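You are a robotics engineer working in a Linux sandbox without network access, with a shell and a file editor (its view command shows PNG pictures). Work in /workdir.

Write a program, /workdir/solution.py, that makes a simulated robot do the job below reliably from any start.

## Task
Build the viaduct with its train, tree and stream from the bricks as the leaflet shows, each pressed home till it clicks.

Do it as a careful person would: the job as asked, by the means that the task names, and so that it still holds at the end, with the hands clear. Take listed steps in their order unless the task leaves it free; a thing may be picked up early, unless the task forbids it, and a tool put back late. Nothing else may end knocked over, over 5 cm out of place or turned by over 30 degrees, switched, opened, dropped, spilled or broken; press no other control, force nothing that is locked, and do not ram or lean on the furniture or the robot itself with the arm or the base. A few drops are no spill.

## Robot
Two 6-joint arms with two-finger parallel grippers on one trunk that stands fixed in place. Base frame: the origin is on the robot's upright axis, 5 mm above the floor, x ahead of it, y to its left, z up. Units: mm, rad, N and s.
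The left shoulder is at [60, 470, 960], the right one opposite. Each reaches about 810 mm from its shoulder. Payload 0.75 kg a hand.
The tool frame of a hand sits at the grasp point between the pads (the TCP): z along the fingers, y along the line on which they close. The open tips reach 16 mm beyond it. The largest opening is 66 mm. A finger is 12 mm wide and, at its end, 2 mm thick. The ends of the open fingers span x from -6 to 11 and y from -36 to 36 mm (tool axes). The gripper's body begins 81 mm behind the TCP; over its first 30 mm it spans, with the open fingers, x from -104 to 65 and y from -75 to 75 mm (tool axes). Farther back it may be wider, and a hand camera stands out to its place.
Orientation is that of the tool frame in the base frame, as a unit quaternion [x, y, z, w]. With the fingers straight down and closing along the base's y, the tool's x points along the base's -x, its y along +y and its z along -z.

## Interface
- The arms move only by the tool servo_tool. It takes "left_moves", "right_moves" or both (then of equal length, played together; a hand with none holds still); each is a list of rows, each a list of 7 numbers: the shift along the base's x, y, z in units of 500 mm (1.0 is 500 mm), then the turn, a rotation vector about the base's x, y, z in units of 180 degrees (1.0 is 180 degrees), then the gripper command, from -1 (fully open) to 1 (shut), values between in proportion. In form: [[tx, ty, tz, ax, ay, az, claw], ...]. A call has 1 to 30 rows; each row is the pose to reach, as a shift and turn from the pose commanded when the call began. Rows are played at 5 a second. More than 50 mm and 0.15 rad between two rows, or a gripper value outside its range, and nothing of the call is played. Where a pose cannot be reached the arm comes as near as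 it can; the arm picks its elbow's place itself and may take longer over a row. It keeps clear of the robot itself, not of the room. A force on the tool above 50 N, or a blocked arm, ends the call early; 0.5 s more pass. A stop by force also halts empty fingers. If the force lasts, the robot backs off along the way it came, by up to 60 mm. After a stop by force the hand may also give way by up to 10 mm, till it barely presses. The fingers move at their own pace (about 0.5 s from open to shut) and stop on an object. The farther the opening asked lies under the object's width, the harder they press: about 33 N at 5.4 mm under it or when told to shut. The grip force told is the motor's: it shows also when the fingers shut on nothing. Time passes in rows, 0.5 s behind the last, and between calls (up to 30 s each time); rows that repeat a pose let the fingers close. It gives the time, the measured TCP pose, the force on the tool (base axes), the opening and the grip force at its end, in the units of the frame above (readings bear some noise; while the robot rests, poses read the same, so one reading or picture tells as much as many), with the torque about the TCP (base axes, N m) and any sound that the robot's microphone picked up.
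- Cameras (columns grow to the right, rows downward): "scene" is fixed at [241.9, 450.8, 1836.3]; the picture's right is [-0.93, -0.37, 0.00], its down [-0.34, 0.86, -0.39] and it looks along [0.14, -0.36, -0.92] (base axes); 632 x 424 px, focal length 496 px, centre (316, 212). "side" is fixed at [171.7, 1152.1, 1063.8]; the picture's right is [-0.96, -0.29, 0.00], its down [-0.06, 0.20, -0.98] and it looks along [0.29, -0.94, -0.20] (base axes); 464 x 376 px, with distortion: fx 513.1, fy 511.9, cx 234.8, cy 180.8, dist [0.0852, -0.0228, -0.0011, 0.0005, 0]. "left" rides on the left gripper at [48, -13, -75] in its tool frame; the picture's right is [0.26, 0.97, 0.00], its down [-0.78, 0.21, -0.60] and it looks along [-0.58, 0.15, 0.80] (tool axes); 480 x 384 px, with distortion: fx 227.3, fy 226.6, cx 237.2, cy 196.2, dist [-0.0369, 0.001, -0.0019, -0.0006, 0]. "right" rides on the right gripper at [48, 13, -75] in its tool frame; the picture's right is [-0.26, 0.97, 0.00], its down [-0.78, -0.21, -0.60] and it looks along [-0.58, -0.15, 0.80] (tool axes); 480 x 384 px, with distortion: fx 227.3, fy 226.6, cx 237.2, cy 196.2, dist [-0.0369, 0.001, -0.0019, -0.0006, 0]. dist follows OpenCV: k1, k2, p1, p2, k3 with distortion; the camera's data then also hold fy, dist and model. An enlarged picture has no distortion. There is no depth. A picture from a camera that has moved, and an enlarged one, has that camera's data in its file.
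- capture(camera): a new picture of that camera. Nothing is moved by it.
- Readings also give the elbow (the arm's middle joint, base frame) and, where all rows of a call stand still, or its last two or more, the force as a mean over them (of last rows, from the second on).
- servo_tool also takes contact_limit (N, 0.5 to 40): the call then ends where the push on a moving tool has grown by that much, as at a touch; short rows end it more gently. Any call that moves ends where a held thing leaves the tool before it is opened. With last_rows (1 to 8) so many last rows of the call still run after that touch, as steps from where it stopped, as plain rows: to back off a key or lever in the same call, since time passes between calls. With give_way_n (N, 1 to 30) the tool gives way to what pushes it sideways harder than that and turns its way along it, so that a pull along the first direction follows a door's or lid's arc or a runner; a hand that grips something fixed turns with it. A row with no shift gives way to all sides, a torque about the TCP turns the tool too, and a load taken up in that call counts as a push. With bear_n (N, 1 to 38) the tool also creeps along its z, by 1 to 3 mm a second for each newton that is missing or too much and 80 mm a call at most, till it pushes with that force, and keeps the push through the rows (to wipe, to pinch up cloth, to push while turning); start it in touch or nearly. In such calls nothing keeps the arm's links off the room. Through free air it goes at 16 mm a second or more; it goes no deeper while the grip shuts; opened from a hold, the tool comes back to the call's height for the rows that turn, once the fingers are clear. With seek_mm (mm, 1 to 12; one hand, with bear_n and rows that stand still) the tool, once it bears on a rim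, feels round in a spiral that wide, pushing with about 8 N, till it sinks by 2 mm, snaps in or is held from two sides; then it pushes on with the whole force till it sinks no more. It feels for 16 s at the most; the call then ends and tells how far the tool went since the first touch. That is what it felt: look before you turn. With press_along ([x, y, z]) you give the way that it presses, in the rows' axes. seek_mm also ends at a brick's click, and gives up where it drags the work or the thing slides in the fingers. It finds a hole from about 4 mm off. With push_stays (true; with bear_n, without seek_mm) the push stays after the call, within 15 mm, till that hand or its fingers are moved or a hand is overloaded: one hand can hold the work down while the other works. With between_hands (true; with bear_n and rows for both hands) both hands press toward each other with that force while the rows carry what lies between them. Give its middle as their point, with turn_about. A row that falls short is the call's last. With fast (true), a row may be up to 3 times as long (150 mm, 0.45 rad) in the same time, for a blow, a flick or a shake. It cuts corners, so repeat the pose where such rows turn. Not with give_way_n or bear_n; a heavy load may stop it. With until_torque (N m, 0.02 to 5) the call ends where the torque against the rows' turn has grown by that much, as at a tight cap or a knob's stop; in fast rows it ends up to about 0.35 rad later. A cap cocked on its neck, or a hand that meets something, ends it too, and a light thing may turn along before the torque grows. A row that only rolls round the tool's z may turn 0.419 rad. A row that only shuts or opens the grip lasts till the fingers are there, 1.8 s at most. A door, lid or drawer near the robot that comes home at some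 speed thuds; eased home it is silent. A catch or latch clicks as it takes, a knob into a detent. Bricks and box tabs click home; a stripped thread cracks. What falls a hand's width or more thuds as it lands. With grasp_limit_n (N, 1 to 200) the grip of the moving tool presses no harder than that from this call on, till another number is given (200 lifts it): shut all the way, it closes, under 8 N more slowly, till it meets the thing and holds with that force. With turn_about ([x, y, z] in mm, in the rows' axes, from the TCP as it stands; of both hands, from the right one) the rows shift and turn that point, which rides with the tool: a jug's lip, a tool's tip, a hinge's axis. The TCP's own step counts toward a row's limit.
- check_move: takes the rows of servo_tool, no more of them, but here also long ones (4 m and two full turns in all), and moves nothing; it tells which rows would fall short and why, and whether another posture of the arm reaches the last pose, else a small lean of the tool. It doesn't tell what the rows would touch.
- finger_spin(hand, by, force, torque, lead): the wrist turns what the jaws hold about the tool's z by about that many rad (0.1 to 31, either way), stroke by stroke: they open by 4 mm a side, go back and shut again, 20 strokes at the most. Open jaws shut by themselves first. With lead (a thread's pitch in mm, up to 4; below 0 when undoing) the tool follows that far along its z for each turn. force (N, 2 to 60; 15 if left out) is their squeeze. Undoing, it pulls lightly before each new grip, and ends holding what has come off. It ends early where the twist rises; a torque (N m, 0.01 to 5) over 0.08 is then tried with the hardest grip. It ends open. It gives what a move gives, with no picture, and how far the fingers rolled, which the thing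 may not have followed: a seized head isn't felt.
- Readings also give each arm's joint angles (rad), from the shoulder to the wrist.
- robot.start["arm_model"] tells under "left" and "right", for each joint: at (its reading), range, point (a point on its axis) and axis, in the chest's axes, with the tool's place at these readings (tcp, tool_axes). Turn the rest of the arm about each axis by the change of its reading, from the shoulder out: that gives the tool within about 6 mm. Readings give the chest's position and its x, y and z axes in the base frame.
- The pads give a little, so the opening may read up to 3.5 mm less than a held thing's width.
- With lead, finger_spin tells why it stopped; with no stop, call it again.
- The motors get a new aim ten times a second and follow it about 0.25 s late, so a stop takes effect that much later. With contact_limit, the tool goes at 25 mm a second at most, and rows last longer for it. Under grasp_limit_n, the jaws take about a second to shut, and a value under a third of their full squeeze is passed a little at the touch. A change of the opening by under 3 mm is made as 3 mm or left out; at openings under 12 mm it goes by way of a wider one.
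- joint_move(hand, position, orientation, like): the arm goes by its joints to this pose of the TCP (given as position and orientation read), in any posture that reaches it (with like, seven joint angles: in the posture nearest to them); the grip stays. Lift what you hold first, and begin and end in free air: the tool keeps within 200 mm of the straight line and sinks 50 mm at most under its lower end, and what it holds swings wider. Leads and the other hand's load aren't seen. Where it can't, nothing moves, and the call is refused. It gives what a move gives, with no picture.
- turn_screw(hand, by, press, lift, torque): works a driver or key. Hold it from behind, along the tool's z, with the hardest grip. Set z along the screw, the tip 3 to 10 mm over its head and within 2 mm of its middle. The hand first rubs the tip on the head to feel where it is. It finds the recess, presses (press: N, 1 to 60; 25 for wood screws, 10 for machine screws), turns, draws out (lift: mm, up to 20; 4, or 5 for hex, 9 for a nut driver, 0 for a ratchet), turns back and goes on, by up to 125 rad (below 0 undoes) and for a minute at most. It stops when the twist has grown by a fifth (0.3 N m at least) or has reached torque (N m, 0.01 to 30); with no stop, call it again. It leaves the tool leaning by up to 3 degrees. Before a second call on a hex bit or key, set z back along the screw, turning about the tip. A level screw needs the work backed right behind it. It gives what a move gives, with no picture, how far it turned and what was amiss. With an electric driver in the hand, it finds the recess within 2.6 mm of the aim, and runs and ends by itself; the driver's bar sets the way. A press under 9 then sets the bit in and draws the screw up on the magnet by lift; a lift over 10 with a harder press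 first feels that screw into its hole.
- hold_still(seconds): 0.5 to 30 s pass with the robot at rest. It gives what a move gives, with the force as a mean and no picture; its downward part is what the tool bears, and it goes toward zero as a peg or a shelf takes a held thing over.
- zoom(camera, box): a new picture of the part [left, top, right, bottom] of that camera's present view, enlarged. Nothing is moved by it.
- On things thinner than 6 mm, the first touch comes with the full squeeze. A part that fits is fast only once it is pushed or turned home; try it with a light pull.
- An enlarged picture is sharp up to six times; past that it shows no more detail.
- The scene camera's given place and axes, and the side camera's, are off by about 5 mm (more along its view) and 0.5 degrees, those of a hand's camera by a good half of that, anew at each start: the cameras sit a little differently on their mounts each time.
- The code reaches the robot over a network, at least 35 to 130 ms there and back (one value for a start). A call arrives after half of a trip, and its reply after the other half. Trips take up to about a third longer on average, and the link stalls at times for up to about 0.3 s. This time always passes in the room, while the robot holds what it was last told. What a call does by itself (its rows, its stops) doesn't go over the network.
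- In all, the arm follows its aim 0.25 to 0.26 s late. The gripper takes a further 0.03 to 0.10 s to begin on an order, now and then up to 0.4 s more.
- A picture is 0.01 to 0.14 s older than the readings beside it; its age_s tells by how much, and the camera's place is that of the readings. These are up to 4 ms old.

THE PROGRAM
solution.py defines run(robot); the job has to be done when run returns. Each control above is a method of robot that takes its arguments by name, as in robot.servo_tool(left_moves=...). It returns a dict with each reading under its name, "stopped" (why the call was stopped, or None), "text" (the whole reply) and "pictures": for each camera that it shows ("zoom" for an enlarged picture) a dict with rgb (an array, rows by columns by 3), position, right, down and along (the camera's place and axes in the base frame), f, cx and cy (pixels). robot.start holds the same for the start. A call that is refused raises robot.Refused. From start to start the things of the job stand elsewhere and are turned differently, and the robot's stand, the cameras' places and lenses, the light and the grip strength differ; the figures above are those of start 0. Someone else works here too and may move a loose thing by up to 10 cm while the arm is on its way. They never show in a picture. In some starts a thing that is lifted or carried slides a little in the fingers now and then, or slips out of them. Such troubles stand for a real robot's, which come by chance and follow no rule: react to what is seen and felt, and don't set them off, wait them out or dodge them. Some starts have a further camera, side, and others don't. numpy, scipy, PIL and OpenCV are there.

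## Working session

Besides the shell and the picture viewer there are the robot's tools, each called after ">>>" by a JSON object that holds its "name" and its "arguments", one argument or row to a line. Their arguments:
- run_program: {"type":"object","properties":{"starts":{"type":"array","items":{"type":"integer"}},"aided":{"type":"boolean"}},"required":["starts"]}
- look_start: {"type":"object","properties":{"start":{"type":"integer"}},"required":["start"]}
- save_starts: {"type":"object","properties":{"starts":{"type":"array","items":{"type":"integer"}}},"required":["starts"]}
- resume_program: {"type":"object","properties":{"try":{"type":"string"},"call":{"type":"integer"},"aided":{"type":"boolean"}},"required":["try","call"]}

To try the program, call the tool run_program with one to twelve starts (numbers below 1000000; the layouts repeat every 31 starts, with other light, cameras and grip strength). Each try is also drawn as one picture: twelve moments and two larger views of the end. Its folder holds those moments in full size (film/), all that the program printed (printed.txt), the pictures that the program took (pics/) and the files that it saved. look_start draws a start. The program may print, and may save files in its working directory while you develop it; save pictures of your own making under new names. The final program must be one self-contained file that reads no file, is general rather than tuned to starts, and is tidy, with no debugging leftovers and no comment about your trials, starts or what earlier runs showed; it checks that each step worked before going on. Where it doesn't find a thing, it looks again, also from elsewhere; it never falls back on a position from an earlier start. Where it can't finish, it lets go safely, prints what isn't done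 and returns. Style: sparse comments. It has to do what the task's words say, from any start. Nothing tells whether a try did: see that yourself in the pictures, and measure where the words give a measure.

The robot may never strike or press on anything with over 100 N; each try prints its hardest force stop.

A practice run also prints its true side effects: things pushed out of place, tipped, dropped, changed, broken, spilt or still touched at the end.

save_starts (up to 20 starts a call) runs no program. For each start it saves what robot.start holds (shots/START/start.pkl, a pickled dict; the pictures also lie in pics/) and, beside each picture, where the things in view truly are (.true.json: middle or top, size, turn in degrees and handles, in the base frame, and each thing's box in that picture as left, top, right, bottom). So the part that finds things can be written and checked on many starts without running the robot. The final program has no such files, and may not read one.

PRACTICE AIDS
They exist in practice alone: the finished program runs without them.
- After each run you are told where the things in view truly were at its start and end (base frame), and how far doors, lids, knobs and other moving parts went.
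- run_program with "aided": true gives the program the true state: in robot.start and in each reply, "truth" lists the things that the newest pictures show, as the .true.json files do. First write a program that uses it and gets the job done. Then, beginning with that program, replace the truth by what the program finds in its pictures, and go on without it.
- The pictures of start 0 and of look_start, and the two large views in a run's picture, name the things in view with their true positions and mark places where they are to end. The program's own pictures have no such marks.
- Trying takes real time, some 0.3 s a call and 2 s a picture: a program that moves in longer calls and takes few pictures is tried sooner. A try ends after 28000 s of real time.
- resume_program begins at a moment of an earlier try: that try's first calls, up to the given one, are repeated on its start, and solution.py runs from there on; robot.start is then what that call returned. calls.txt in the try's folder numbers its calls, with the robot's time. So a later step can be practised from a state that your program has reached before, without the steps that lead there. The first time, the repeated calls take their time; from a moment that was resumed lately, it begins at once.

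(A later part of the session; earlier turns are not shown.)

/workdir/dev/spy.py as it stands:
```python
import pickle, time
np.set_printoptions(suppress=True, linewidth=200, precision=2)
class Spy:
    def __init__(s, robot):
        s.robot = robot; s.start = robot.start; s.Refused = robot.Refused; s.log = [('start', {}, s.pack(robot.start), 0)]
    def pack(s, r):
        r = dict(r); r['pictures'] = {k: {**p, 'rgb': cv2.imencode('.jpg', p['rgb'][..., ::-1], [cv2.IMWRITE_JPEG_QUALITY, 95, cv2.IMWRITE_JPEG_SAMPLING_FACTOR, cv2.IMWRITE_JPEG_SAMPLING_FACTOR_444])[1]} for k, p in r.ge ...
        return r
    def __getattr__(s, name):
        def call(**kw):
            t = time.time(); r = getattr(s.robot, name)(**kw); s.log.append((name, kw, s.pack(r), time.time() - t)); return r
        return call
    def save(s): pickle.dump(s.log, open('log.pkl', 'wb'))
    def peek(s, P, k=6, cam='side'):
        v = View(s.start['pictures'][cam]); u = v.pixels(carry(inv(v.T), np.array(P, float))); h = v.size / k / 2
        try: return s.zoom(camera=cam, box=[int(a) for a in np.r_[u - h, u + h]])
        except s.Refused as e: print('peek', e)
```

```bash
cd /workdir && cat src/e_sight.py src/f_plan.py
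```

```text
# ---------------------------------------------------------------- close looks

def in_sight(view, camera, studs, blockers):
    rim = rims(studs)
    seen = view.shows(carry(inv(camera), rim)).all(1)
    for piece in blockers:
        seen[seen] = ~piece.hides(camera[:3, 3], rim[seen]).any(1)
    return seen


def lattice_offset(studs, rings, strengths):
    """The small turn and shift that lays most of the studs on rings."""
    middle = studs.mean(0) * (1, 1, 0)
    step = 1.2 / max(norm((studs - middle)[:, :2]).max(), PITCH / 2)
    i, j = np.nonzero(np.abs(studs[:, None, 2] - rings[:, 2]) < 1)
    bins, best = np.arange(-12.5, 13), (0, np.eye(4))
    nearness = 1 - 0.01 * norm(grid(bins[1:] - 0.5, bins[1:] - 0.5)).reshape(25, 25)
    for yaw in np.arange(-7, 8) * step:
        turn = shift(*middle) @ flat(0, 0, 0, yaw) @ shift(*-middle)
        votes = np.histogram2d(*(rings[j] - carry(turn, studs[i])).T[:2], bins, weights=strengths[j])[0]
        votes = cv2.GaussianBlur(votes, (0, 0), 1.3, borderType=cv2.BORDER_CONSTANT) * nearness * (1 - 0.2 * abs(yaw))
        if votes.max() > best[0]:
            best = votes.max(), shift(*np.array(np.unravel_index(votes.argmax(), votes.shape)) - 12) @ turn
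    return best[1]


def open_studs(body):
    """The studs of a group of pieces that no piece covers, in the frame of the first."""
    studs = np.vstack([carry(piece.T, piece.studs) for piece in body])
    covered = np.any([piece.distance(studs + (0, 0, 1)) < 0 for piece in body], 0)
    return carry(inv(body[0].T), studs[~covered])


def sight(hand, view, body, others, leap=1):
    """Finds a rigid group of pieces, up to so many studs off, in a picture; corrects it and the hand's errors."""
    frame = body[0].T
    M, H = hand.expect(frame)
    studs = open_studs(body)

    def visible(offset):
        for piece in body:
            piece.T = frame @ offset @ piece.seat
        return in_sight(view, hand.camera(), carry(frame @ offset, studs), body + others)

    def rings_round(offset, points, margin):
        levels = [points[np.abs(points[:, 2] - z) < 0.5] for z in np.unique(points[:, 2].round(1))]
        found = [view.rings(M @ offset, p[0, 2], p.min(0)[:2] - margin, p.max(0)[:2] + margin) for p in levels]
        if sum(len(strengths) for _, strengths in found) < 2:
            raise Trouble(f"no studs where the {body[0].name} should be")
        return tuple(np.concatenate(part) for part in zip(*found))

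    def score(offset):
        met = cKDTree(rings).query(carry(offset, studs))[0] < 2.5
        return met.sum() - 0.5 * np.sum(visible(offset) & ~met) - np.sqrt(met.sum()) * min(norm(offset[:2, 3]) / 40, 0.4)

    try:
        expected = studs[visible(np.eye(4))]
        rings, strengths = rings_round(np.eye(4), expected, 44 if leap else 16)
        offset, steps = lattice_offset(expected, rings, strengths), np.arange(-leap - 1, leap + 2) * PITCH
        options = [offset @ shift(*step) for step in grid(steps, steps)]
        offset = max(options, key=score) if leap else min(options, key=lambda T: norm(carry(T, expected) - expected).sum())
        six = untwist(offset)
        prior = H @ hand.doubt @ H.T + spread(1.5, 1.5, 0.1, 0.001, 0.001, 0.03)
        if six @ inv(prior) @ six > 14:
            prior += spread(20, 20, 0, 0, 0, 0.3)
        for reach in (3.5, 1.0):
            expected = studs[visible(twist(six))]
            rings = rings_round(twist(six), expected, 12)[0]
            distance, nearest = cKDTree(rings).query(expected)
            met = distance < reach
            if met.sum() < max(min(3, len(studs)), 0.45 * len(expected)) or norm(offset[:2, 3]) > 1.7 * PITCH:
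                raise Trouble(f"the {body[0].name} is not where it was")
            marks = stud_marks(expected[met], view.pixels(carry(M @ twist(six), rings[nearest[met]])))
            six, covariance = fit_pose(view, M, marks, prior, six)
        hand.learn(H, prior, six, covariance)
        found = hand.camera() @ M @ twist(six)
        frame = flat(*found[:2, 3], frame[2, 3], yaw_of(found))
        return M @ twist(six)
    finally:
        for piece in body:
            piece.T = frame @ piece.seat


def fit_piece(view, M, piece, prior, blockers=()):
    """The full pose in the camera of one piece that lies near M, from its studs and edges; and how well it fits."""
    rings, strengths = view.rings(M, piece.top, -piece.half - 14, piece.half + 14)
    studs = piece.studs[in_sight(view, piece.T @ inv(M), carry(piece.T, piece.studs), blockers)]
    marks, six = np.zeros((0, 8)), np.zeros(6)
    if len(rings) and len(studs):
        slides = grid(np.arange(-7, 7.1), np.arange(-7, 7.1), [0])
        distance, nearest = cKDTree(rings).query(studs + slides[:, None])
        best = (strengths[nearest] * np.exp(-(distance / 2.5) ** 2)).sum(1).argmax()
        met = distance[best] < 3.5
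        marks = stud_marks(studs[met], view.pixels(carry(M, rings[nearest[best, met]])))
        six = fit_pose(view, M, marks, prior)[0]
    eye = inv(M @ twist(six))[:3, 3]
    points, directions = piece.edges(eye)
    seen = view.shows(carry(M @ twist(six), points))
    for stud in piece.studs:
        seen &= ~blocked(eye, points, stud - (5, 5, STUD), stud + (5, 5, 0.3))
    for other in blockers:
        seen &= ~other.hides(carry(piece.T, eye), carry(piece.T, points))
    for reach in (2.0, 1.0, 0.6):
        edges = edge_marks(view, M @ twist(six), points[seen], directions[seen], reach)
        six = fit_pose(view, M, np.r_[marks, edges], prior, six, (4, 2, 1.5))[0]
    fitting = np.abs(misfit(view, M @ twist(six), np.r_[marks, marks, marks, edges])) < 0.3
    return M @ twist(six), fitting.sum() / max(6 * len(studs) + seen.sum(), 20)


def sight_all(hand, view, pieces, table):
    """Learns the hand's errors from the pattern of the pieces, however large those errors are."""
    middle = shift(*hand.tip()[:2, 3], table)
    M, H = hand.expect(middle)
    view.T = hand.camera()
    pairs = []
    for cluster in clusters_of(*gather_rings([view], table + BRICK - 2), view.T[:3, 3], 0.16):
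        for piece in pieces:
            if sorted(cluster.cells.max(0)) == sorted(np.ptp(piece.studs[:, :2], axis=0) / PITCH):
                T = max(cluster.placements(piece, table), key=lambda T: T[:2, 0] @ piece.T[:2, 0])
                if norm((T - piece.T)[:3, 3]) < 70 and T[:2, 0] @ piece.T[:2, 0] > np.cos(14 * DEG):
                    pairs.append(((T - piece.T)[:3, 3], cluster, piece, T))
    agreeing = max(([b for b in pairs if norm(a[0] - b[0]) < 18] for a in pairs), default=[],
                   key=lambda some: sum(len(pair[1].cells) ** 0.5 for pair in some))
    if len(agreeing) < 2:
        raise Trouble(f"the {hand.side} camera does not recognise the pieces")
    marks = []
    for _, cluster, piece, T in agreeing:
        nearest = cKDTree(carry(T, piece.studs)).query(cluster.at_height(table + piece.top))[1]
        marks.append(stud_marks(carry(inv(middle) @ piece.T, piece.studs[nearest]),
                                view.pixels(carry(inv(view.T), cluster.points)), 2 * len(nearest) ** 0.5))
    prior = H @ hand.doubt @ H.T + spread(1, 1, 0.3, 0.003, 0.003, 0.005)
    hand.learn(H, prior, *fit_pose(view, M, np.vstack(marks), prior, widths=(10, 4, 2, 1, 0.7, 0.7)))


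def sight_each(hand, view, site):
    """Refines the hand's errors on every piece that the picture shows well."""
    pieces = site.model + site.loose
    for body in [[piece] for piece in site.loose] + [site.model]:
        studs = carry(body[0].T, body[0].studs)
        rays = hand.camera()[:3, 3] - studs
        steep = rays[:, 2] > 0.6 * norm(rays)
        if in_sight(view, hand.camera(), studs[steep], pieces).sum() >= np.clip(len(studs), 4, 8):
            with suppress(Trouble):
                sight(hand, view, body, [piece for piece in pieces if piece not in body], leap=0)


# ---------------------------------------------------------------- planning

Move = namedtuple("Move", "cost hand piece grasp end")


def hand_points(opening, lowest=0):
    """Points on the fingers, gripper, camera and wrist in the tip frame."""
    fingers = [grid((-5.5 - 0.36 * back, 0, 5.5 + 0.2 * back), np.array([-1, 1]) * (opening / 2 + 2 + 0.48 * back), [-back])
               for back in (0, 9, 18, 30, 48, 72) if back >= lowest]
    return np.vstack(fingers + [grid(np.linspace(-107, 62, 7), np.linspace(-75, 75, 6), [-97]),
                                grid((35, 70), (-28, 0, 28), [-80]), grid((-115, 62), (-60, 60), [-170]),
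                                grid((-50, 50), (-50, 50), [-230])])


def piece_points(piece, margin=0.0):
    a, b = piece.half + margin
    return grid(np.linspace(-a, a, int(a / 10) + 2), np.linspace(-b, b, int(b / 10) + 2), [0])


def grasps(piece, leans, at=0.0):
    """Tip poses, in the piece's frame, that hold it across its width."""
    count = 8 if piece.kind.shape == "round" else len(piece.turns) + (piece.kind.shape == "slope")
    height = 9.0 if piece.height == BRICK else 2.0
    return np.array([grip(2 * np.pi * k / count, lean * DEG, (at, 0, height + 4 * abs(np.sin(lean * DEG))))
                     for k in range(count) for lean in leans])


class Relief:
    """The heights of what stands on and round the table, widened by a narrow and by a wide margin."""

    LOW, CELL, SHAPE = np.array([-200, -900]), 2.0, (900, 600)

    def __init__(self, pieces, table, back):
        self.table = table
        y, x = np.mgrid[:self.SHAPE[0], :self.SHAPE[1]] * self.CELL + self.LOW[::-1, None, None]
        self.maps = []
        for margin in (4, 14):
            leaflet = np.clip((back[0] * x + back[1] * y - back[2] + margin) * LEAFLET_SLOPE, 0, LEAFLET_HEIGHT)
            heights = np.where(x < TRUNK_FRONT + margin, TRUNK_TOP + margin, table + leaflet).astype(np.float32)
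            for piece in sorted(pieces, key=lambda p: p.T[2, 3] + p.top):
                corners = carry(piece.T, piece_points(piece, margin))[:, :2]
                cells = cv2.convexHull(((corners - self.LOW) / self.CELL).round().astype(np.int32))
                cv2.fillConvexPoly(heights, cells, piece.T[2, 3] + piece.top + margin / 2)
            self.maps.append(heights)

    def gap(self, poses, points, wide=False):
        """How far the lowest of the points is above the relief, at each pose."""
        x, y, z = np.moveaxis(poses[..., :3, :3] @ points.T + poses[..., :3, 3:], -2, 0)
        i = np.clip((x - self.LOW[0]) / self.CELL + 0.5, 0, self.SHAPE[1] - 1).astype(int)
        j = np.clip((y - self.LOW[1]) / self.CELL + 0.5, 0, self.SHAPE[0] - 1).astype(int)
        return (z - self.maps[wide][j, i]).min(-1)

    def strain(self, hand, tips, points, least_room=0.04):
        """How awkward the tip poses are for a hand; infinite where it cannot take them."""
        q = hand.angles(np.stack([tips, shift(z=HOVER) @ tips]))
        room = np.minimum(hand.arm.room(q), 1.8 - np.abs(q[..., 3])).min(0)
        cost, able = np.full(room.shape, np.inf), room > least_room
        tips, lean = tips[able], np.arccos(np.clip(-tips[able][:, 2, 2], -1, 1))
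        cost[able] = ((lean / (20 * DEG)) ** 2 + (2 * least_room / room[able]) ** 2
                      + np.clip(-self.gap(tips, points, True) / 10, 0, 2)
                      + np.where(self.gap(tips, points) < 0, np.inf, 0))
        return cost


class Planner:
    """Chooses hands, grasps and resting places that bring a piece to its place in the model."""

    def __init__(self, site, hands, piece, target, daring=0.0):
        self.site, self.hands, self.piece, self.target = site, hands, piece, target
        self.relief, self.open = site.relief(piece, daring), hand_points(PICK_OPENING)
        self.turns = np.array([flat(0, 0, 0, k * np.pi / 2) for k in piece.turns])

    def ways_to_place(self):
        """Each hand and grasp that can set the piece in place with enough of the model in sight, with its cost."""
        site = self.site
        studs = carry(site.base.T, open_studs(site.model))
        options = grasps(self.piece, (-22, -12, 0, 10, 20, 28, 35), site.joints(self.target)[:, 0].mean())
        for hand in self.hands:
            costs = self.relief.strain(hand, self.target.T @ options, hand_points(RELEASE_OPENING, lowest=9), 0.1)
            for cost, grasp in zip(costs[costs < np.inf], options[costs < np.inf]):
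                seen = in_sight(hand.lens, self.target.T @ grasp @ hand.mount, studs, site.model + [self.target]).sum()
                for turn in self.turns if seen > 3 else ():
                    yield Move(1.5 * cost + (9 / seen) ** 2, hand, self.piece, turn @ grasp, self.target.T @ inv(turn))

    def ways_to_lift(self, T):
        options = grasps(self.piece, (-25, -12, 0, 12, 24, 34, 42), self.piece.studs[:, 0].mean() / 2)
        for hand in self.hands:
            costs = self.relief.strain(hand, T @ options, self.open)
            for cost, grasp in zip(costs[costs < np.inf], options[costs < np.inf]):
                yield Move(cost, hand, self.piece, grasp, None)

    def direct(self):
        moves = [way._replace(cost=way.cost + self.relief.strain(way.hand, (self.piece.T @ way.grasp)[None], self.open)[0])
                 for way in self.ways_to_place()]
        return cheapest(moves)

    def free_spots(self):
        spots = np.array([flat(x, y, self.site.table, 0) for x, y in self.site.spots])
        turns = np.array([flat(0, 0, 0, yaw * DEG) for yaw in range(0, 360, 30)])
        spots = (spots[:, None] @ turns).reshape(-1, 4, 4)
        return spots[self.relief.gap(spots, piece_points(self.piece, 2), True) > -1]

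    def relay(self):
        """A move to a free spot from which the piece can be set in place."""
        spots, lifts, places = self.free_spots(), list(self.ways_to_lift(self.piece.T)), list(self.ways_to_place())
        if not (len(spots) and lifts and places):
            return None
        inward, onward = (np.array([way.cost + self.relief.strain(way.hand, spots @ way.grasp, self.open)
                                    for way in ways]) for ways in (lifts, places))
        costs = inward / 2 + onward.min(0) + norm((spots - self.piece.T)[:, :3, 3]) / 1000
        lift, spot = np.unravel_index(costs.argmin(), costs.shape)
        return cheapest([lifts[lift]._replace(cost=costs.min() + RELAY_COST, end=spots[spot])])

    def drag(self):
        """A pull with the fingertips that brings a piece to where it can be grasped."""
        piece, moves = self.piece, []
        pulls = [shift(length * np.cos(way * DEG), length * np.sin(way * DEG))
                 for way, length in grid(range(0, 360, 15), range(30, 151, 15))]
        ends = [(pull, cheapest(self.ways_to_lift(pull @ piece.T))) for pull in pulls
                if norm(self.site.spots - (pull @ piece.T)[:2, 3]).min() < 12]
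        top = carry(piece.T, piece.studs.mean(0))
        touches = np.array([grip(heading * DEG, lean * DEG, top + (0, 0, 5 * np.sin(lean * DEG) - STUD))
                            for heading, lean in grid(range(0, 360, 15), range(0, 51, 5))])
        for hand in self.hands:
            best = touches[self.relief.strain(hand, touches, hand_points(0)).argsort()[:6]]
            for pull, lift in (end for end in ends if end[1]):
                path = np.linspace(np.eye(4), pull, 10)
                costs = self.relief.strain(hand, path[:, None] @ best, hand_points(0)).max(0)
                bumps = np.mean(self.relief.gap(path[1:] @ piece.T, piece_points(piece)) < -1)
                moves.append(Move(lift.cost + norm(pull[:3, 3]) / 50 + 20 * bumps + costs.min(), hand, piece,
                                  inv(piece.T) @ best[costs.argmin()], pull @ piece.T))
        return cheapest(moves)


def cheapest(moves):
    return min((move for move in moves if move and move.cost < np.inf), key=lambda move: move.cost, default=None)
```

```bash
cd /workdir && cat src/g_build.py; cat mk.sh; cat dev/trace.py
```

```text
# ---------------------------------------------------------------- building

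class Builder:
    def __init__(self, robot):
        self.robot, self.site = robot, Site(TABLE_GUESS)
        self.hands = [Hand(robot, side) for side in ("left", "right")]
        self.placer, self.confirmed = None, False

    def prepare(self):
        for hand in self.hands:
            hand.take_command()
            hand.swing(hand.angles(hand.berth))
            hand.parked = True
        site = self.site
        site.survey(self.robot)
        site.lay_out()
        site.base.T = min((site.base.T @ flat(0, 0, 0, turn) for turn in (0, np.pi)), key=self.effort)

    def effort(self, T):
        """How hard the model is to build on the base plate taken this way round."""
        site, total = copy(self.site), 0
        site.base = Piece(site.base.name, T)
        site.model, site.loose = [site.base], []
        for entry in site.to_do:
            target = site.target(*entry)
            way = cheapest(Planner(site, self.hands, target, target).ways_to_place())
            total += way.cost ** 2 if way else 1000
            site.model.append(target)
        return total

    def build(self):
        while self.site.to_do:
            name = self.site.to_do[0][0]
            self.persist(self.bring, f"setting the {name} in place")
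            self.persist(self.press_home, f"pressing the {name} home")

    def persist(self, action, what):
        for _ in range(10):
            try:
                if action():
                    return
            except Trouble as trouble:
                print(f"While {what}: {trouble}. Looking again.")
                self.recover()
        raise Trouble(f"{what} failed")

    def choose(self):
        """The best next move for the next piece, and whether it ends in the model, on the table or as a drag."""
        target = self.site.target(*self.site.to_do[0])
        for daring in (0, 12, 25):
            planners = [Planner(self.site, self.hands, piece, target, daring) for piece in self.site.loose
                        if piece.name == target.name]
            move = direct = cheapest(planner.direct() for planner in planners)
            if not direct or direct.cost > RELAY_COST:
                move = cheapest([direct] + [planner.relay() for planner in planners])
            if move:
                return move, "place" if move is direct else "relay"
            move = cheapest(planner.drag() for planner in planners)
            if move:
                return move, "drag"
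        raise Trouble("none is seen within reach")

    def bring(self):
        """Brings the next piece one move nearer to its place; tells whether it is there."""
        move, purpose = self.choose()
        if not self.approach(move):
            return False
        if purpose == "drag":
            self.drag(move)
            return False
        self.lift(move)
        if purpose == "place":
            self.place(move)
        else:
            self.set_down(move.hand, move.end)
        return purpose == "place"

    def recover(self):
        self.clear_hands()
        self.site.survey(self.robot)
        self.confirmed = True

    def clear_hands(self):
        for hand in self.hands:
            if not hand.parked:
                hand.slide(shift(z=HOVER) @ hand.tip())
                hand.take_command()
                if hand.held and hand.opening > 20:
                    self.set_down(hand, hand.origin)
                hand.held = None
                self.park(hand)

    def park(self, hand):
        if not hand.parked:
            self.travel(hand, hand.berth, OPEN)
            hand.parked = True

    def call_up(self, hand):
        """Clears the other hand away; a hand that is used for the first time finds its fingers and its bearings."""
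        for other in self.hands:
            if other is not hand:
                self.park(other)
        if hand.calibrated:
            return
        pieces, shoulder = self.site.model + self.site.loose, hand.arm.shoulder[:2]
        nearest = sorted((piece.T[:2, 3] - shoulder for piece in pieces), key=norm)[:4]
        x, y = outward = np.mean(nearest, 0)
        at = shoulder + outward * min(norm(outward) - 40, 540) / norm(outward)
        self.travel(hand, grip(np.arctan2(-y, -x), 0, (*at, self.site.table + 170)), OPEN)
        hand.mount, share = locate_fingers(hand.picture(FINGER_VIEW), hand.mount, hand.opening)
        view = hand.picture(WHOLE_VIEW)
        sight_all(hand, view, pieces, self.site.table)
        sight_each(hand, view, self.site)
        sight_each(hand, hand.picture(CLOSE_VIEW), self.site)
        hand.calibrated = True

    def travel(self, hand, goal, opening):
        """Goes by the lowest free way to the goal, or to the lowest free place above it."""
        relief, points = self.site.relief(without=hand.held), hand_points(max(opening, hand.opening))
        if hand.held:
            points = np.r_[points, carry(hand.hold, piece_points(hand.held))]
        raised = np.array([shift(z=z) for z in range(0, 300, 5)]) @ goal
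        start, goal = hand.tip(), raised[(relief.gap(raised, points, True) > 0).argmax()]
        for level in np.arange(min(start[2, 3], goal[2, 3]), 1100, 15):
            up, over = (shift(z=max(0, level - T[2, 3])) @ T for T in (start, goal))
            way = np.linspace(hand.angles(up), hand.angles(over), 40)
            if relief.gap(np.array([hand.tip(q) for q in way]), points, True).min() > 6:
                break
        hand.asked = opening
        stops = hand.line(start, up) + [way[-1]] + hand.line(over, goal)
        hand.swing(*stops)

    def approach(self, move):
        """Brings the fingers just above a loose piece by the hand's camera; tells whether the move still suits it."""
        hand, piece = move.hand, move.piece
        self.call_up(hand)
        others = [other for other in self.site.model + self.site.loose if other is not piece]
        self.travel(hand, shift(z=HOVER) @ piece.T @ move.grasp, PICK_OPENING)
        for _ in range(3):
            before = piece.T
            sight(hand, hand.picture(CLOSE_VIEW), [piece], others)
            above = shift(z=piece.top + 8 - move.grasp[2, 3]) @ piece.T @ move.grasp
            if norm((piece.T - before)[:2, 3]) > 6 or hand.arm.room(hand.angles(piece.T @ move.grasp)) < 0.02:
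                return False
            if norm((hand.tip() - above)[:2, 3]) < 6:
                break
            hand.slide(above)
        return True

    def lift(self, move):
        hand, piece = move.hand, move.piece
        hand.reach(piece.T @ move.grasp, 2.5 if piece.height == BRICK else 1.2)
        hand.open_to(0)
        if not 27 < hand.opening < 34:
            hand.open_to(PICK_OPENING)
            raise Trouble("the fingers did not get hold of it")
        x, _, z, _, lean, _ = untwist(inv(hand.tip()) @ piece.T @ move.grasp)
        hand.held, hand.origin, hand.hold = piece, piece.T, twist((x, 0, z, 0, lean, 0)) @ inv(move.grasp)
        hand.slide(shift(z=HOVER) @ hand.tip())

    def check_hold(self, hand):
        """Measures how the piece lies in the fingers; gives the picture."""
        if hand.opening < 20:
            raise Trouble("it slipped out of the fingers")
        view, piece = hand.picture(CLOSE_VIEW), hand.held
        axes = np.kron(np.eye(2), hand.hold[:3, :3])
        prior = axes.T @ spread(2.5, 0.7, 2.5, 0.02, 0.08, 0.1 if piece.kind.shape == "round" else 0.02) @ axes
        M, share = fit_piece(view, inv(hand.mount) @ hand.hold, piece, prior)
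        if share < 0.35:
            raise Trouble("it lies askew in the fingers")
        hand.hold = hand.mount @ M
        piece.T = hand.tip() @ hand.hold
        return view

    def set_down(self, hand, T):
        self.travel(hand, shift(z=10) @ T @ inv(hand.hold), 0)
        hand.slide(shift(z=-0.5) @ T @ inv(hand.hold))
        self.let_go(hand, T, PICK_OPENING)

    def let_go(self, hand, T, opening):
        hand.held.T, hand.held, place = T, None, hand.tip()
        if self.site.base.distance(place[:3, 3]) < 4:
            self.withdraw_from_studs(hand, place, opening)
        else:
            hand.open_to(opening)
        hand.slide(shift(z=HOVER) @ place)

    def withdraw_from_studs(self, hand, place, opening):
        """Opens just a crack until the fingers are above the studs beside them, or they would wedge."""
        for crack in (3.0, 2.4, 3.6):
            hand.open_to(hand.opening + crack)
            hand.slide(shift(z=9) @ place)
            hand.open_to(opening)
            if hand.opening > opening - 2:
                return
            hand.slide(place)
            hand.open_to(0)
        hand.open_to(hand.opening + 3)

    def drag(self, move):
        hand, piece = move.hand, move.piece
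        hand.asked = 0
        hand.reach(shift(z=12) @ piece.T @ move.grasp, 3)
        start, end = (shift(z=-2) @ T @ move.grasp for T in (piece.T, move.end))
        hand.follow(hand.q, [hand.angles(start)] * 2 + [hand.angles(T) for T in np.linspace(start, end, 12)])
        piece.T = hand.tip() @ inv(move.grasp)
        piece.T = flat(*piece.T[:2, 3], self.site.table, yaw_of(move.end))
        hand.slide(shift(z=HOVER) @ hand.tip())

    def offset(self, hand, seat, leap=0):
        """The pose of the held piece relative to its place in the model, from one picture."""
        view = self.check_hold(hand)
        return inv(hand.mount @ sight(hand, view, self.site.model, self.site.loose, leap) @ seat) @ hand.hold

    def place(self, move):
        site, hand, piece = self.site, move.hand, move.piece
        seat, target = inv(site.base.T) @ move.end, Piece(piece.name, move.end)
        aside = site.free_side(target)

        def aim(height, away):
            return site.base.T @ seat @ shift(*aside * away, height) @ inv(hand.hold)

        self.travel(hand, aim(25, 6), 0)
        height = self.offset(hand, seat, leap=1)[2, 3]
        moved, self.confirmed = norm((site.base.T @ seat - move.end)[:3, 3]) > 5 and not self.confirmed, False
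        if moved:
            raise Trouble("the model has moved")
        while height > 30:
            hand.slide(aim(height - 15, 6))
            height = min(self.offset(hand, seat)[2, 3], height - 15)
        hand.slide(aim(10, 5))
        self.offset(hand, seat)
        hand.clicks = 0
        try:
            self.peck(hand, seat, aim, site.joints(Piece(piece.name, site.base.T @ seat)) * (1, 1, 0))
        except Trouble:
            # A piece that has sunk onto its studs would take the model up with it.
            if hand.clicks < 1 and (hand.tip() - aim(STUD - 0.7, 0))[2, 3] > 0 or hand.opening < 20:
                raise
        site.add(piece, site.base.T @ seat)
        self.placer = hand
        self.let_go(hand, piece.T, RELEASE_OPENING)

    def peck(self, hand, seat, aim, joints):
        """Dabs the held piece on its studs until it sinks onto them, and presses it down."""
        def misses():
            moved = carry(self.offset(hand, seat), joints) - joints
            return norm(moved[:, :2]).max(), moved[:, 2].max(), moved[:, 2].mean()

        goal, unloaded = (7.5, 2), hand.force[2]
        for count in range(45):
            hand.dab(aim(*goal))
            wide, highest, height = misses()
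            if height > 15 or hand.force[2] > unloaded + 25:
                raise Trouble("something is in the way")
            resting = height < STUD + 0.7 or height < STUD + 2 and hand.force[2] > unloaded + 8
            if highest < STUD - 0.25 or resting and wide < 0.45 + 0.02 * count:
                hand.press(min(12 + 1.7 * len(joints), 24))
                if hand.clicks > 0 or misses()[1] < STUD - 0.4:
                    return
            else:
                hand.correct(aim(height if resting else goal[0], goal[1]))
                if wide < 3 or count > 1:
                    goal = 2.3, 0.2
        raise Trouble("it does not find its studs")

    def gap_under(self, hand, piece):
        """How far a piece of the model stands proud of its place."""
        view = hand.picture(CLOSE_VIEW)
        M = sight(hand, view, self.site.model[:-1], self.site.loose + [piece], leap=0) @ piece.seat
        piece.T = self.site.base.T @ piece.seat
        seen, share = fit_piece(view, M, piece, spread(0.3, 0.3, 2, 0.03, 0.03, 0.01), self.site.model[:-1])
        return carry(inv(M) @ seen, self.site.joints(piece) * (1, 1, 0))[:, 2].max()

    def press_home(self):
        """Presses on the newest piece with the fingertips, unless it has clicked and lies flush."""
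        hand, piece = self.placer, self.site.model[-1]
        x = self.site.joints(piece)[:, 0]
        if hand.parked:
            self.call_up(hand)
            self.travel(hand, shift(z=HOVER) @ piece.T @ inv(hand.hold), RELEASE_OPENING)
        ends = [x.mean()] * 2 if np.ptp(x) < 20 else [x.min() + 8, x.max() - 8]
        for at, force in zip([x.mean()] + ends * 2, (18, 24, 24, 30, 30)):
            if self.gap_under(hand, piece) < 3 and hand.clicks > 0:
                return True
            spot = np.array([min(at, piece.studs[:, 0].max() + 5), 0, piece.height + 1])
            touch = pose((piece.T @ inv(hand.hold))[:3, :3], carry(piece.T, spot))
            hand.asked = 0
            hand.reach(shift(z=11) @ touch, 3)
            hand.follow(hand.q, [hand.angles(shift(z=z) @ touch) for z in (4, 0)])
            hand.press(force)
            hand.slide(shift(z=24) @ touch)
            hand.open_to(RELEASE_OPENING)
        return hand.clicks > 0 or self.gap_under(hand, piece) < 1


def run(robot):
    builder = Builder(robot)
    try:
        builder.prepare()
        builder.build()
    except Trouble as trouble:
        print(f"Not finished: {trouble}. Still to add: {', '.join(entry[0] for entry in builder.site.to_do)}.")
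    builder.clear_hands()
#!/bin/bash
# mk.sh [RUN CALL] : dev build (trace.txt, log.pkl, ck.pkl), optionally resuming; EXTRA=file appends dev code
cd /workdir; cat src/*.py dev/spy.py dev/trace.py > solution.py
if [ -n "$1" ]; then echo "RESUME=('$1',$2)"; else echo "RESUME=None"; fi >> solution.py
[ -n "$EXTRA" ] && cat $EXTRA >> solution.py
python3 -m py_compile solution.py && echo built

# ---- dev tracing
import traceback
from copy import deepcopy
_run = run
CK, PK, B, _VIEWS = [], {}, [], {}
def fmt(s): return np.r_[s[:3], s[3:] / DEG]
def _k(): return len(SPY.log) - 1 + K0
def _say(*a): print('#%d' % _k(), *a, file=TR, flush=True)
def _wrap(cls, name, after=None, before=None):
    f = getattr(cls, name)
    def g(self, *a, **k):
        if before: before(self, *a, **k)
        r = f(self, *a, **k)
        if after: after(r, self, *a, **k)
        return r
    setattr(cls, name, g)
def _plain(o, memo):
    if id(o) in memo: return memo[id(o)]
    if isinstance(o, (Builder, Hand, Arm, Site, Piece)):
        d = memo[id(o)] = {'__c': type(o).__name__}
        d.update({k: _plain(v, memo) for k, v in o.__dict__.items() if k not in ('robot', 'kind')}); return d
    if isinstance(o, list): return [_plain(v, memo) for v in o]
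    if isinstance(o, View): return _VIEWS.setdefault(id(o), {'__c': 'View', 'K': o.K, 'clear': o.clear, 'size': o.size, 'T': o.T})
    return deepcopy(o)
def _rich(o, memo, robot):
    if id(o) in memo: return memo[id(o)]
    if isinstance(o, dict) and '__c' in o:
        c = globals()[o['__c']]; x = memo[id(o)] = c.__new__(c)
        x.__dict__.update({k: _rich(v, memo, robot) for k, v in o.items() if k != '__c'})
        if c is Piece: x.kind = KINDS[x.name]
        if c in (Builder, Hand): x.robot = robot
        return x
    if isinstance(o, list): return [_rich(v, memo, robot) for v in o]
    return deepcopy(o)
def _ck(b, *a):
    B[:] = [b]; CK.append((_k(), _plain(b, {}))); _say('==', b.site.to_do[0][:2], 't=%.0f real=%.0f' % (max(h.reply['time_s'] for h in b.hands), time.time() - T0))
def _mv(kind):
    return lambda b, m, *a: m and _say(kind, m.hand.side, m.piece.name, 'cost %.1f' % m.cost, m.piece.T[:2, 3].round(), round(yaw_of(m.piece.T) / DEG), 'lean %.0f' % (np.arcsin(-m.grasp[2, 0]) / DEG), '->', None if m.end is None else m.end[:3, 3].round())
def _trace():
    global sight, fit_piece, locate_fingers
    _wrap(Builder, 'bring', before=_ck)
    _wrap(Builder, 'lift', before=_mv('lift')); _wrap(Builder, 'drag', before=_mv('drag'))
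    _wrap(Builder, 'offset', lambda r, b, h, s, **k: _say('  off', fmt(untwist(r)), 'hold', h.hold[:3, 3].round(1), 'sh %.2f' % LAST[0], 'base', b.site.base.T[:2, 3].round(1), 'F', h.force[2]))
    _wrap(Builder, 'gap_under', lambda r, b, *a: _say('  gap %.2f sh %.2f' % (r, LAST[0])))
    _wrap(Hand, 'picture', before=lambda h, box: B and PK.update({_k() + 1: _plain(B[0], {})}))
    _wrap(Site, 'survey', before=lambda *a: B and PK.update({_k() + 1: _plain(B[0], {})}))
    _wrap(Hand, 'press', lambda r, h, f, *a, **k: _say('  press', f, h.clicks))
    _wrap(Hand, 'reach', lambda r, h, T, *a: _say('  reach', (h.tip() - T)[:3, 3].round(1)))
    _wrap(Hand, 'read', lambda r, h, rep: (rep.get('heard') or rep.get('stopped')) and _say('  !', rep.get('heard'), rep.get('stopped')))
    _wrap(Site, 'survey', lambda r, s, *a: _say('survey', len(s.loose), 'of', len(s.to_do), 'table %.1f' % s.table, s.base.T[:2, 3].round()))
    s0, f0, l0 = sight, fit_piece, locate_fingers
    def sight(hand, view, body, *a, **k):
        T, t = body[0].T, hand.tip(); r = s0(hand, view, body, *a, **k); d = fmt(untwist(inv(T) @ body[0].T)); e = (hand.tip() - t)[:3, 3]
        if len(body[0].studs) < 50 or norm(e) > 1.5: _say('  sight', body[0].name, d[[0, 1, 5]].round(1), 'hand', e.round(1))
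        return r
    def fit_piece(*a, **k):
        r = f0(*a, **k); LAST[0] = r[1]; return r
    def locate_fingers(*a):
        r = l0(*a); _say('fingers %.2f' % r[1]); return r
    def init(s, *a): Exception.__init__(s, *a); _say('TROUBLE', *a)
    Trouble.__init__ = init
LAST = [0]
def run(robot):
    global SPY, K0, TR, T0
    SPY = Spy(robot); TR = open('trace.txt', 'w'); T0 = time.time(); K0 = RESUME[1] if RESUME else 0; _trace()
    try:
        if RESUME:
            b = _rich([s for k, s in pickle.load(open('/workdir/runs/%s/ck.pkl' % RESUME[0], 'rb')) if k == K0][-1], {}, SPY)
            try: b.build()
            except Trouble as e: print('Not finished', e)
            b.clear_hands()
        else: _run(SPY)
    except Exception: _say(traceback.format_exc()); print('EXC', traceback.format_exc()[-200:])
    finally: _say('END real=%.0f' % (time.time() - T0)); SPY.save(); pickle.dump(CK, open('ck.pkl', 'wb')); pickle.dump((K0, PK), open('pk.pkl', 'wb'))
```

```bash
cd /workdir && cat dev/t_cal.py dev/lib.py dev/st.py dev/tr.py; python3 dev/tr.py 020_start57 | head -60
```

```text
# redo first calibration, then predict later first looks at untouched pieces without learning
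exec(open('/workdir/dev/st.py').read())
for run in sys.argv[1:]:
    L,K0,PK=opened(run); tr=[l.split() for l in open(f'/workdir/runs/{run}/trace.txt') if l.startswith('#')]
    for k0 in [int(w[0][1:]) for w in tr if w[1]=='fingers']:
        b,h,v=state(run,k0+1); s=b.site; orig=deepcopy([(p.name,p.T) for p in s.loose]); sight_all(h,v,s.model+s.loose,s.table); t0=h.tip()
        sight_each(h,v,s); t1=h.tip(); v=state(run,k0+2)[2]; sight_each(h,v,s); out=[]; done=set()
        print(run,h.side,fmt(untwist(inv(t0)@t1)).round(1),fmt(untwist(inv(t1)@h.tip())).round(1))
        for k in [int(w[0][1:]) for w in tr if w[1]=='sight' and w[2]!='base']:
            if L[k][1]['camera']!=h.side: continue
            b2,h2,v2=state(run,k); h2.errors,h2.doubt,h2.last_look=h.errors,h.doubt,h.last_look
            i=min(range(len(orig)),key=lambda i:norm((orig[i][1]-h2.tip())[:2,3])); p=Piece(*orig[i])
            if i in done or norm((p.T-h2.tip())[:2,3])>20: continue
            done.add(i); t=h2.tip()
            try: sight(h2,v2,[p],[]); out.append(((p.T-orig[i][1])-(h2.tip()-t))[:3,3].round().astype(int))
            except Trouble: out.append('X')
        print('   ',*out)
import sys,pickle,json,glob; sys.path.insert(0,'/workdir/dev')
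for f in sorted(glob.glob('/workdir/src/*.py')): exec(compile(open(f).read(),f,'exec'))
np.set_printoptions(suppress=True,precision=2,linewidth=200)
def start(n): return pickle.load(open(f'/workdir/shots/{n}/start.pkl','rb'))
def things(n): return json.load(open(f'/workdir/shots/{n}/pics/000_scene.true.json'))['things']
TN={'green base':'base plate','beige two-by-two':'beige brick','grey two-by-two':'grey brick','beige two-by-six':'arch','dark grey':'deck plate','black':'black brick','yellow':'yellow brick','red two-by-two brick':'red brick','red two-by-two sloped':'red slope'}
def true_pieces(tr):
    return [Piece(v,flat(*t['centre'][:2],t['foot_top_z'][0],t['yaw']*DEG)) for t in tr for k,v in TN.items() if t['name'].startswith(k)]
def fmt(s): return np.r_[s[:3],s[3:]/DEG]
# exec me: state(run,k) -> builder, hand, view as they were at picture k; draw(view,hand,pieces)
exec(open('/workdir/dev/lib.py').read()); from replay import *
from copy import deepcopy
_s=open('/workdir/dev/trace.py').read(); exec(_s[_s.index('def _rich'):_s.index('def _ck')])
_cache={}
def opened(run):
    if run not in _cache: _cache[run]=(load(run),)+pickle.load(open(f'/workdir/runs/{run}/pk.pkl','rb'))
    return _cache[run]
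def state(run,k):
    L,K0,PK=opened(run); r=Replay(L); r.k=k-K0-1; b=_rich(PK[k],{},r); e=L[k-K0]
    if e[1]['camera']=='scene': return b,None,View(pic(e))
    h=[h for h in b.hands if h.side==e[1]['camera']][0]
    return b,h,h.picture(0)
def draw(view,camera,pieces,im=None,s=2):
    im=cv2.resize(view.rgb,None,fx=s,fy=s,interpolation=cv2.INTER_CUBIC) if im is None else im
    for p in pieces:
        P=carry(p.T,p.studs); ok=in_sight(view,camera,P,pieces)
        for u in view.pixels(carry(inv(camera),P[ok])): cv2.circle(im,tuple(int(a) for a in (u+.5)*s),3,(255,0,255),-1)
    return im
if __name__=='__main__' and len(sys.argv)>3 and sys.argv[0].endswith('st.py'):
    ims=[]; w=int(sys.argv[1]); lab=[]
    for a in sys.argv[2:]:
        if 'start' in a: run=a; continue
        a=min(k for k in opened(run)[2] if k>=int(a)); b,h,v=state(run,a); lab.append(a)
        if h and h.held: h.held.T=h.tip()@h.hold
        ims.append(draw(v,h.camera() if h else v.T,b.site.model+b.site.loose))
    montage(ims,min(len(ims),max(1,1500//w)),w,'/workdir/pics/m.png',lab)
# compact digest of a run's trace; uneventful moves are shown as peck counts only (-a: all)
import sys,re
ALL='-a' in sys.argv
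for run in [a for a in sys.argv[1:] if a!='-a']:
    lines=['']; n=0
    def flush():
        global n
        if n: lines[-1]+=' o%d'%n; n=0
    for l in open(f'/workdir/runs/{run}/trace.txt'):
        w=l.split()
        if not l.startswith('#'):
            if w and not l.startswith(' ') and 'Error' in l: flush(); lines[-1]+=' '+l.rstrip()[:150]
            continue
        if w[1]=='off': n+=1; continue
        if w[1] in('reach','fingers','Traceback'): continue
        if w[1]=='sight':
            v=[float(a) for a in re.findall(r'-?\d+\.\d*',l)]
            if max(map(abs,v))>6: flush(); lines[-1]+=' S(%s)'%' '.join('%.0f'%a for a in v)
            continue
        flush()
        if w[1]=='==': lines.append(w[0])
        elif w[1] in('lift','drag'): lines[-1]+=' %s %s %s c%s ln%s'%(w[1],w[2][0],' '.join(w[3:w.index('cost')]).replace(' brick',''),w[w.index('cost')+1],w[w.index('lean')+1])
        elif w[1]=='press': lines[-1]+=' P'+w[2][:2]
        elif w[1]=='gap': lines[-1]+=' g'+w[2]
        elif w[1]=='!': lines[-1]+=' !'+' '.join(a for a in w[2:] if a!='None')[:100]
        elif w[1]=='survey': lines[-1]+=' survey %s/%s'%(w[2],w[4])
        elif w[1]=='TROUBLE': lines[-1]+=' '+w[0]+' T:'+' '.join(w[2:])[:50]
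        else: lines[-1]+=' '+' '.join(w[1:])[:70]
    flush(); out='--- '+run; last=None
    for l in lines:
        m=re.fullmatch(r'#\d+ lift \w [a-z ]+ c\S+ ln\S+( o(\d+)( P\d+ o\d)?( g\S+)? !click P\d+ g\S+)?( END.*)?',l); key=re.sub(r'#\d+','',l)
        if m and not ALL and int(m[2] or 0)<20: out+=' '+(m[2] or 'R')+('p' if m[3] else '')+('f' if m[4] else '')+(m[5] or '')
        elif key==last: out+=' "'
        else: out+='\n'+l+' |'
        last=key
    print(out)
--- 020_start57
 survey 19/19 |
#18 #21 T:no studs where the beige brick should be #21 T:the grey brick is not where it was #21 T:the deck plate is not where it was #21 T:the deck plate is not where it was lift l beige c0.6 ln-0 o7 P18 o7 P18 o5 P18 o4 !click P18 g1.19 |
#78 #82 T:the right camera does not recognise the pieces survey 18/18 | " " " "
#179 #182 T:the right camera does not recognise the pieces RuntimeError: too many troubles END real=392 |
```

```bash
cd /workdir && sed -n 1,45p runs/020_start57/trace.txt; python3 dev/st.py 740 020_start57 21 22 81 82
```

```text
#18 survey 19 of 19 table 757.6 [388. 140.]
#18 == ('beige brick', 1) t=9 real=27
#20 fingers 1.00
#21 TROUBLE no studs where the beige brick should be
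#21 TROUBLE the grey brick is not where it was
#21 TROUBLE the deck plate is not where it was
#21 TROUBLE the deck plate is not where it was
#21   sight deck plate [ 0.  -0.3  0.1] hand [ 2.6  5.4 -4.4]
#21   sight yellow brick [ 0.4 -0.5  0.3] hand [-0.9  0.1 -0.5]
#21   sight base plate [ 0.1  0.5 -0.1] hand [-1.8  4.4  0.7]
#22   sight beige brick [ 0.2 -0.1  0.1] hand [ 0.1 -0.   0. ]
#22   sight grey brick [-0.5  0.2 -0.2] hand [ 0. -0.  0.]
#22   sight deck plate [-0.1 -0.2 -0.1] hand [-0.1  0.   0. ]
#22   sight deck plate [-0.3 -0.  -0. ] hand [-0.1  0.   0.1]
#22   sight deck plate [ 0.3  0.4 -0. ] hand [-0.1 -0.1  0. ]
#22   sight yellow brick [-0.   0.5 -0.3] hand [-0.  -0.1  0. ]
#22   sight brown round brick [ 0.2 -0.1  0.3] hand [-0.  0. -0.]
#24   sight beige brick [ 0.1  0.3 -0. ] hand [ 0.7  1.9 -0.6]
#24 lift left beige brick cost 0.6 [521. 316.] 168 lean -0 -> [393. 237. 764.]
#25   reach [-1.1  0.3 -0. ]
#30   sight base plate [-0.2 -0.4  0.1] hand [ 2.1 -0.8  0.3]
#30   off [ 0.99  1.88 25.84  0.39  0.3   0.17] hold [ 0.2 -0.1  8.4] sh 1.00 base [388.1 140. ] F -2.0
#32   off [-1.13  1.01  9.43  0.15  0.14 -0.07] hold [ 0.2 -0.1  8.5] sh 1.00 base [388.1 140. ] F 2.3
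#34   off [-0.82 -0.06  6.4  -0.34 -0.23  0.22] hold [ 0.1 -0.1  8.4] sh 1.00 base [388.  139.9] F 1.3
#36   off [-1.19  0.7   4.75  0.05 -0.34  0.28] hold [ 0.1 -0.1  8.5] sh 1.00 base [388.7 139.4] F 6.4
#38   off [-1.33  0.32  4.81  0.12 -0.19  0.2 ] hold [ 0.2 -0.1  8.4] sh 1.00 base [389.2 138.9] F 9.3
#40   off [-0.31 -1.01  4.89 -0.04 -0.2   0.31] hold [ 0.2 -0.1  8.4] sh 1.00 base [390.5 138.2] F 12.6
#42   off [-0.09 -0.48  4.86  0.36 -0.07  0.15] hold [ 0.3 -0.1  8.3] sh 1.00 base [391.7 136.8] F 12.1
#43   press 18.8 0
#44   off [-0.04 -0.46  4.89  0.28  0.07  0.15] hold [ 0.2 -0.2  8.2] sh 1.00 base [392.  136.5] F 2.9
#46   off [ 1.5   0.46  4.95 -0.03  0.73 -0.33] hold [ 0.2 -0.3  8.1] sh 1.00 base [392.6 136.5] F 12.7
#48   off [ 1.51  0.49  5.09 -0.13 -0.45  0.03] hold [ 0.  -0.3  8.1] sh 1.00 base [394.2 134.6] F 14.2
#50   off [ 1.76  0.92  5.11  0.07 -0.46 -0.16] hold [ 0.  -0.3  8.1] sh 1.00 base [395.2 134.2] F 12.4
#52   off [ 1.38  0.75  5.11  0.06 -0.32 -0.05] hold [ 0.  -0.3  8.1] sh 1.00 base [395.5 134.2] F 12.5
#54   off [ 0.68  0.25  4.96 -0.03 -0.29  0.  ] hold [-0.  -0.3  8.1] sh 1.00 base [395.8 133.6] F 12.4
#56   off [ 0.07 -0.39  4.9  -0.11 -0.15  0.2 ] hold [ 0.  -0.3  8.1] sh 1.00 base [396.4 133.2] F 10.4
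#57   press 18.8 0
#58   off [-0.21 -0.95  4.99  0.14  0.03  0.06] hold [ 0.1 -0.3  7.3] sh 1.00 base [396.1 133.3] F -1.3
#60   off [-0.92 -1.97  4.89  0.17  0.25 -0.11] hold [ 0.1 -0.3  7.3] sh 1.00 base [396.7 132.8] F 12.5
#62   off [-2.04  0.11  5.08  0.57  0.63  0.05] hold [ 0.1 -0.3  7.3] sh 1.00 base [398.  131.7] F 12.6
#64   off [-1.49 -0.77  4.91  0.42  0.26  0.01] hold [ 0.1 -0.2  7.3] sh 1.00 base [400.2 129.5] F 11.7
#66   off [0.41 0.12 4.91 0.33 0.38 0.1 ] hold [ 0.1 -0.2  7.3] sh 1.00 base [400.6 128.8] F 11.3
#67   press 18.8 0
#68   off [0.49 0.09 4.71 0.25 0.56 0.23] hold [ 0.  -0.2  7.1] sh 1.00 base [401.3 128.1] F 0.8
#70   off [ 0.86 -0.66  4.81 -0.01  0.32 -0.23] hold [ 0.  -0.3  7. ] sh 1.00 base [402.  127.4] F 12.7
```

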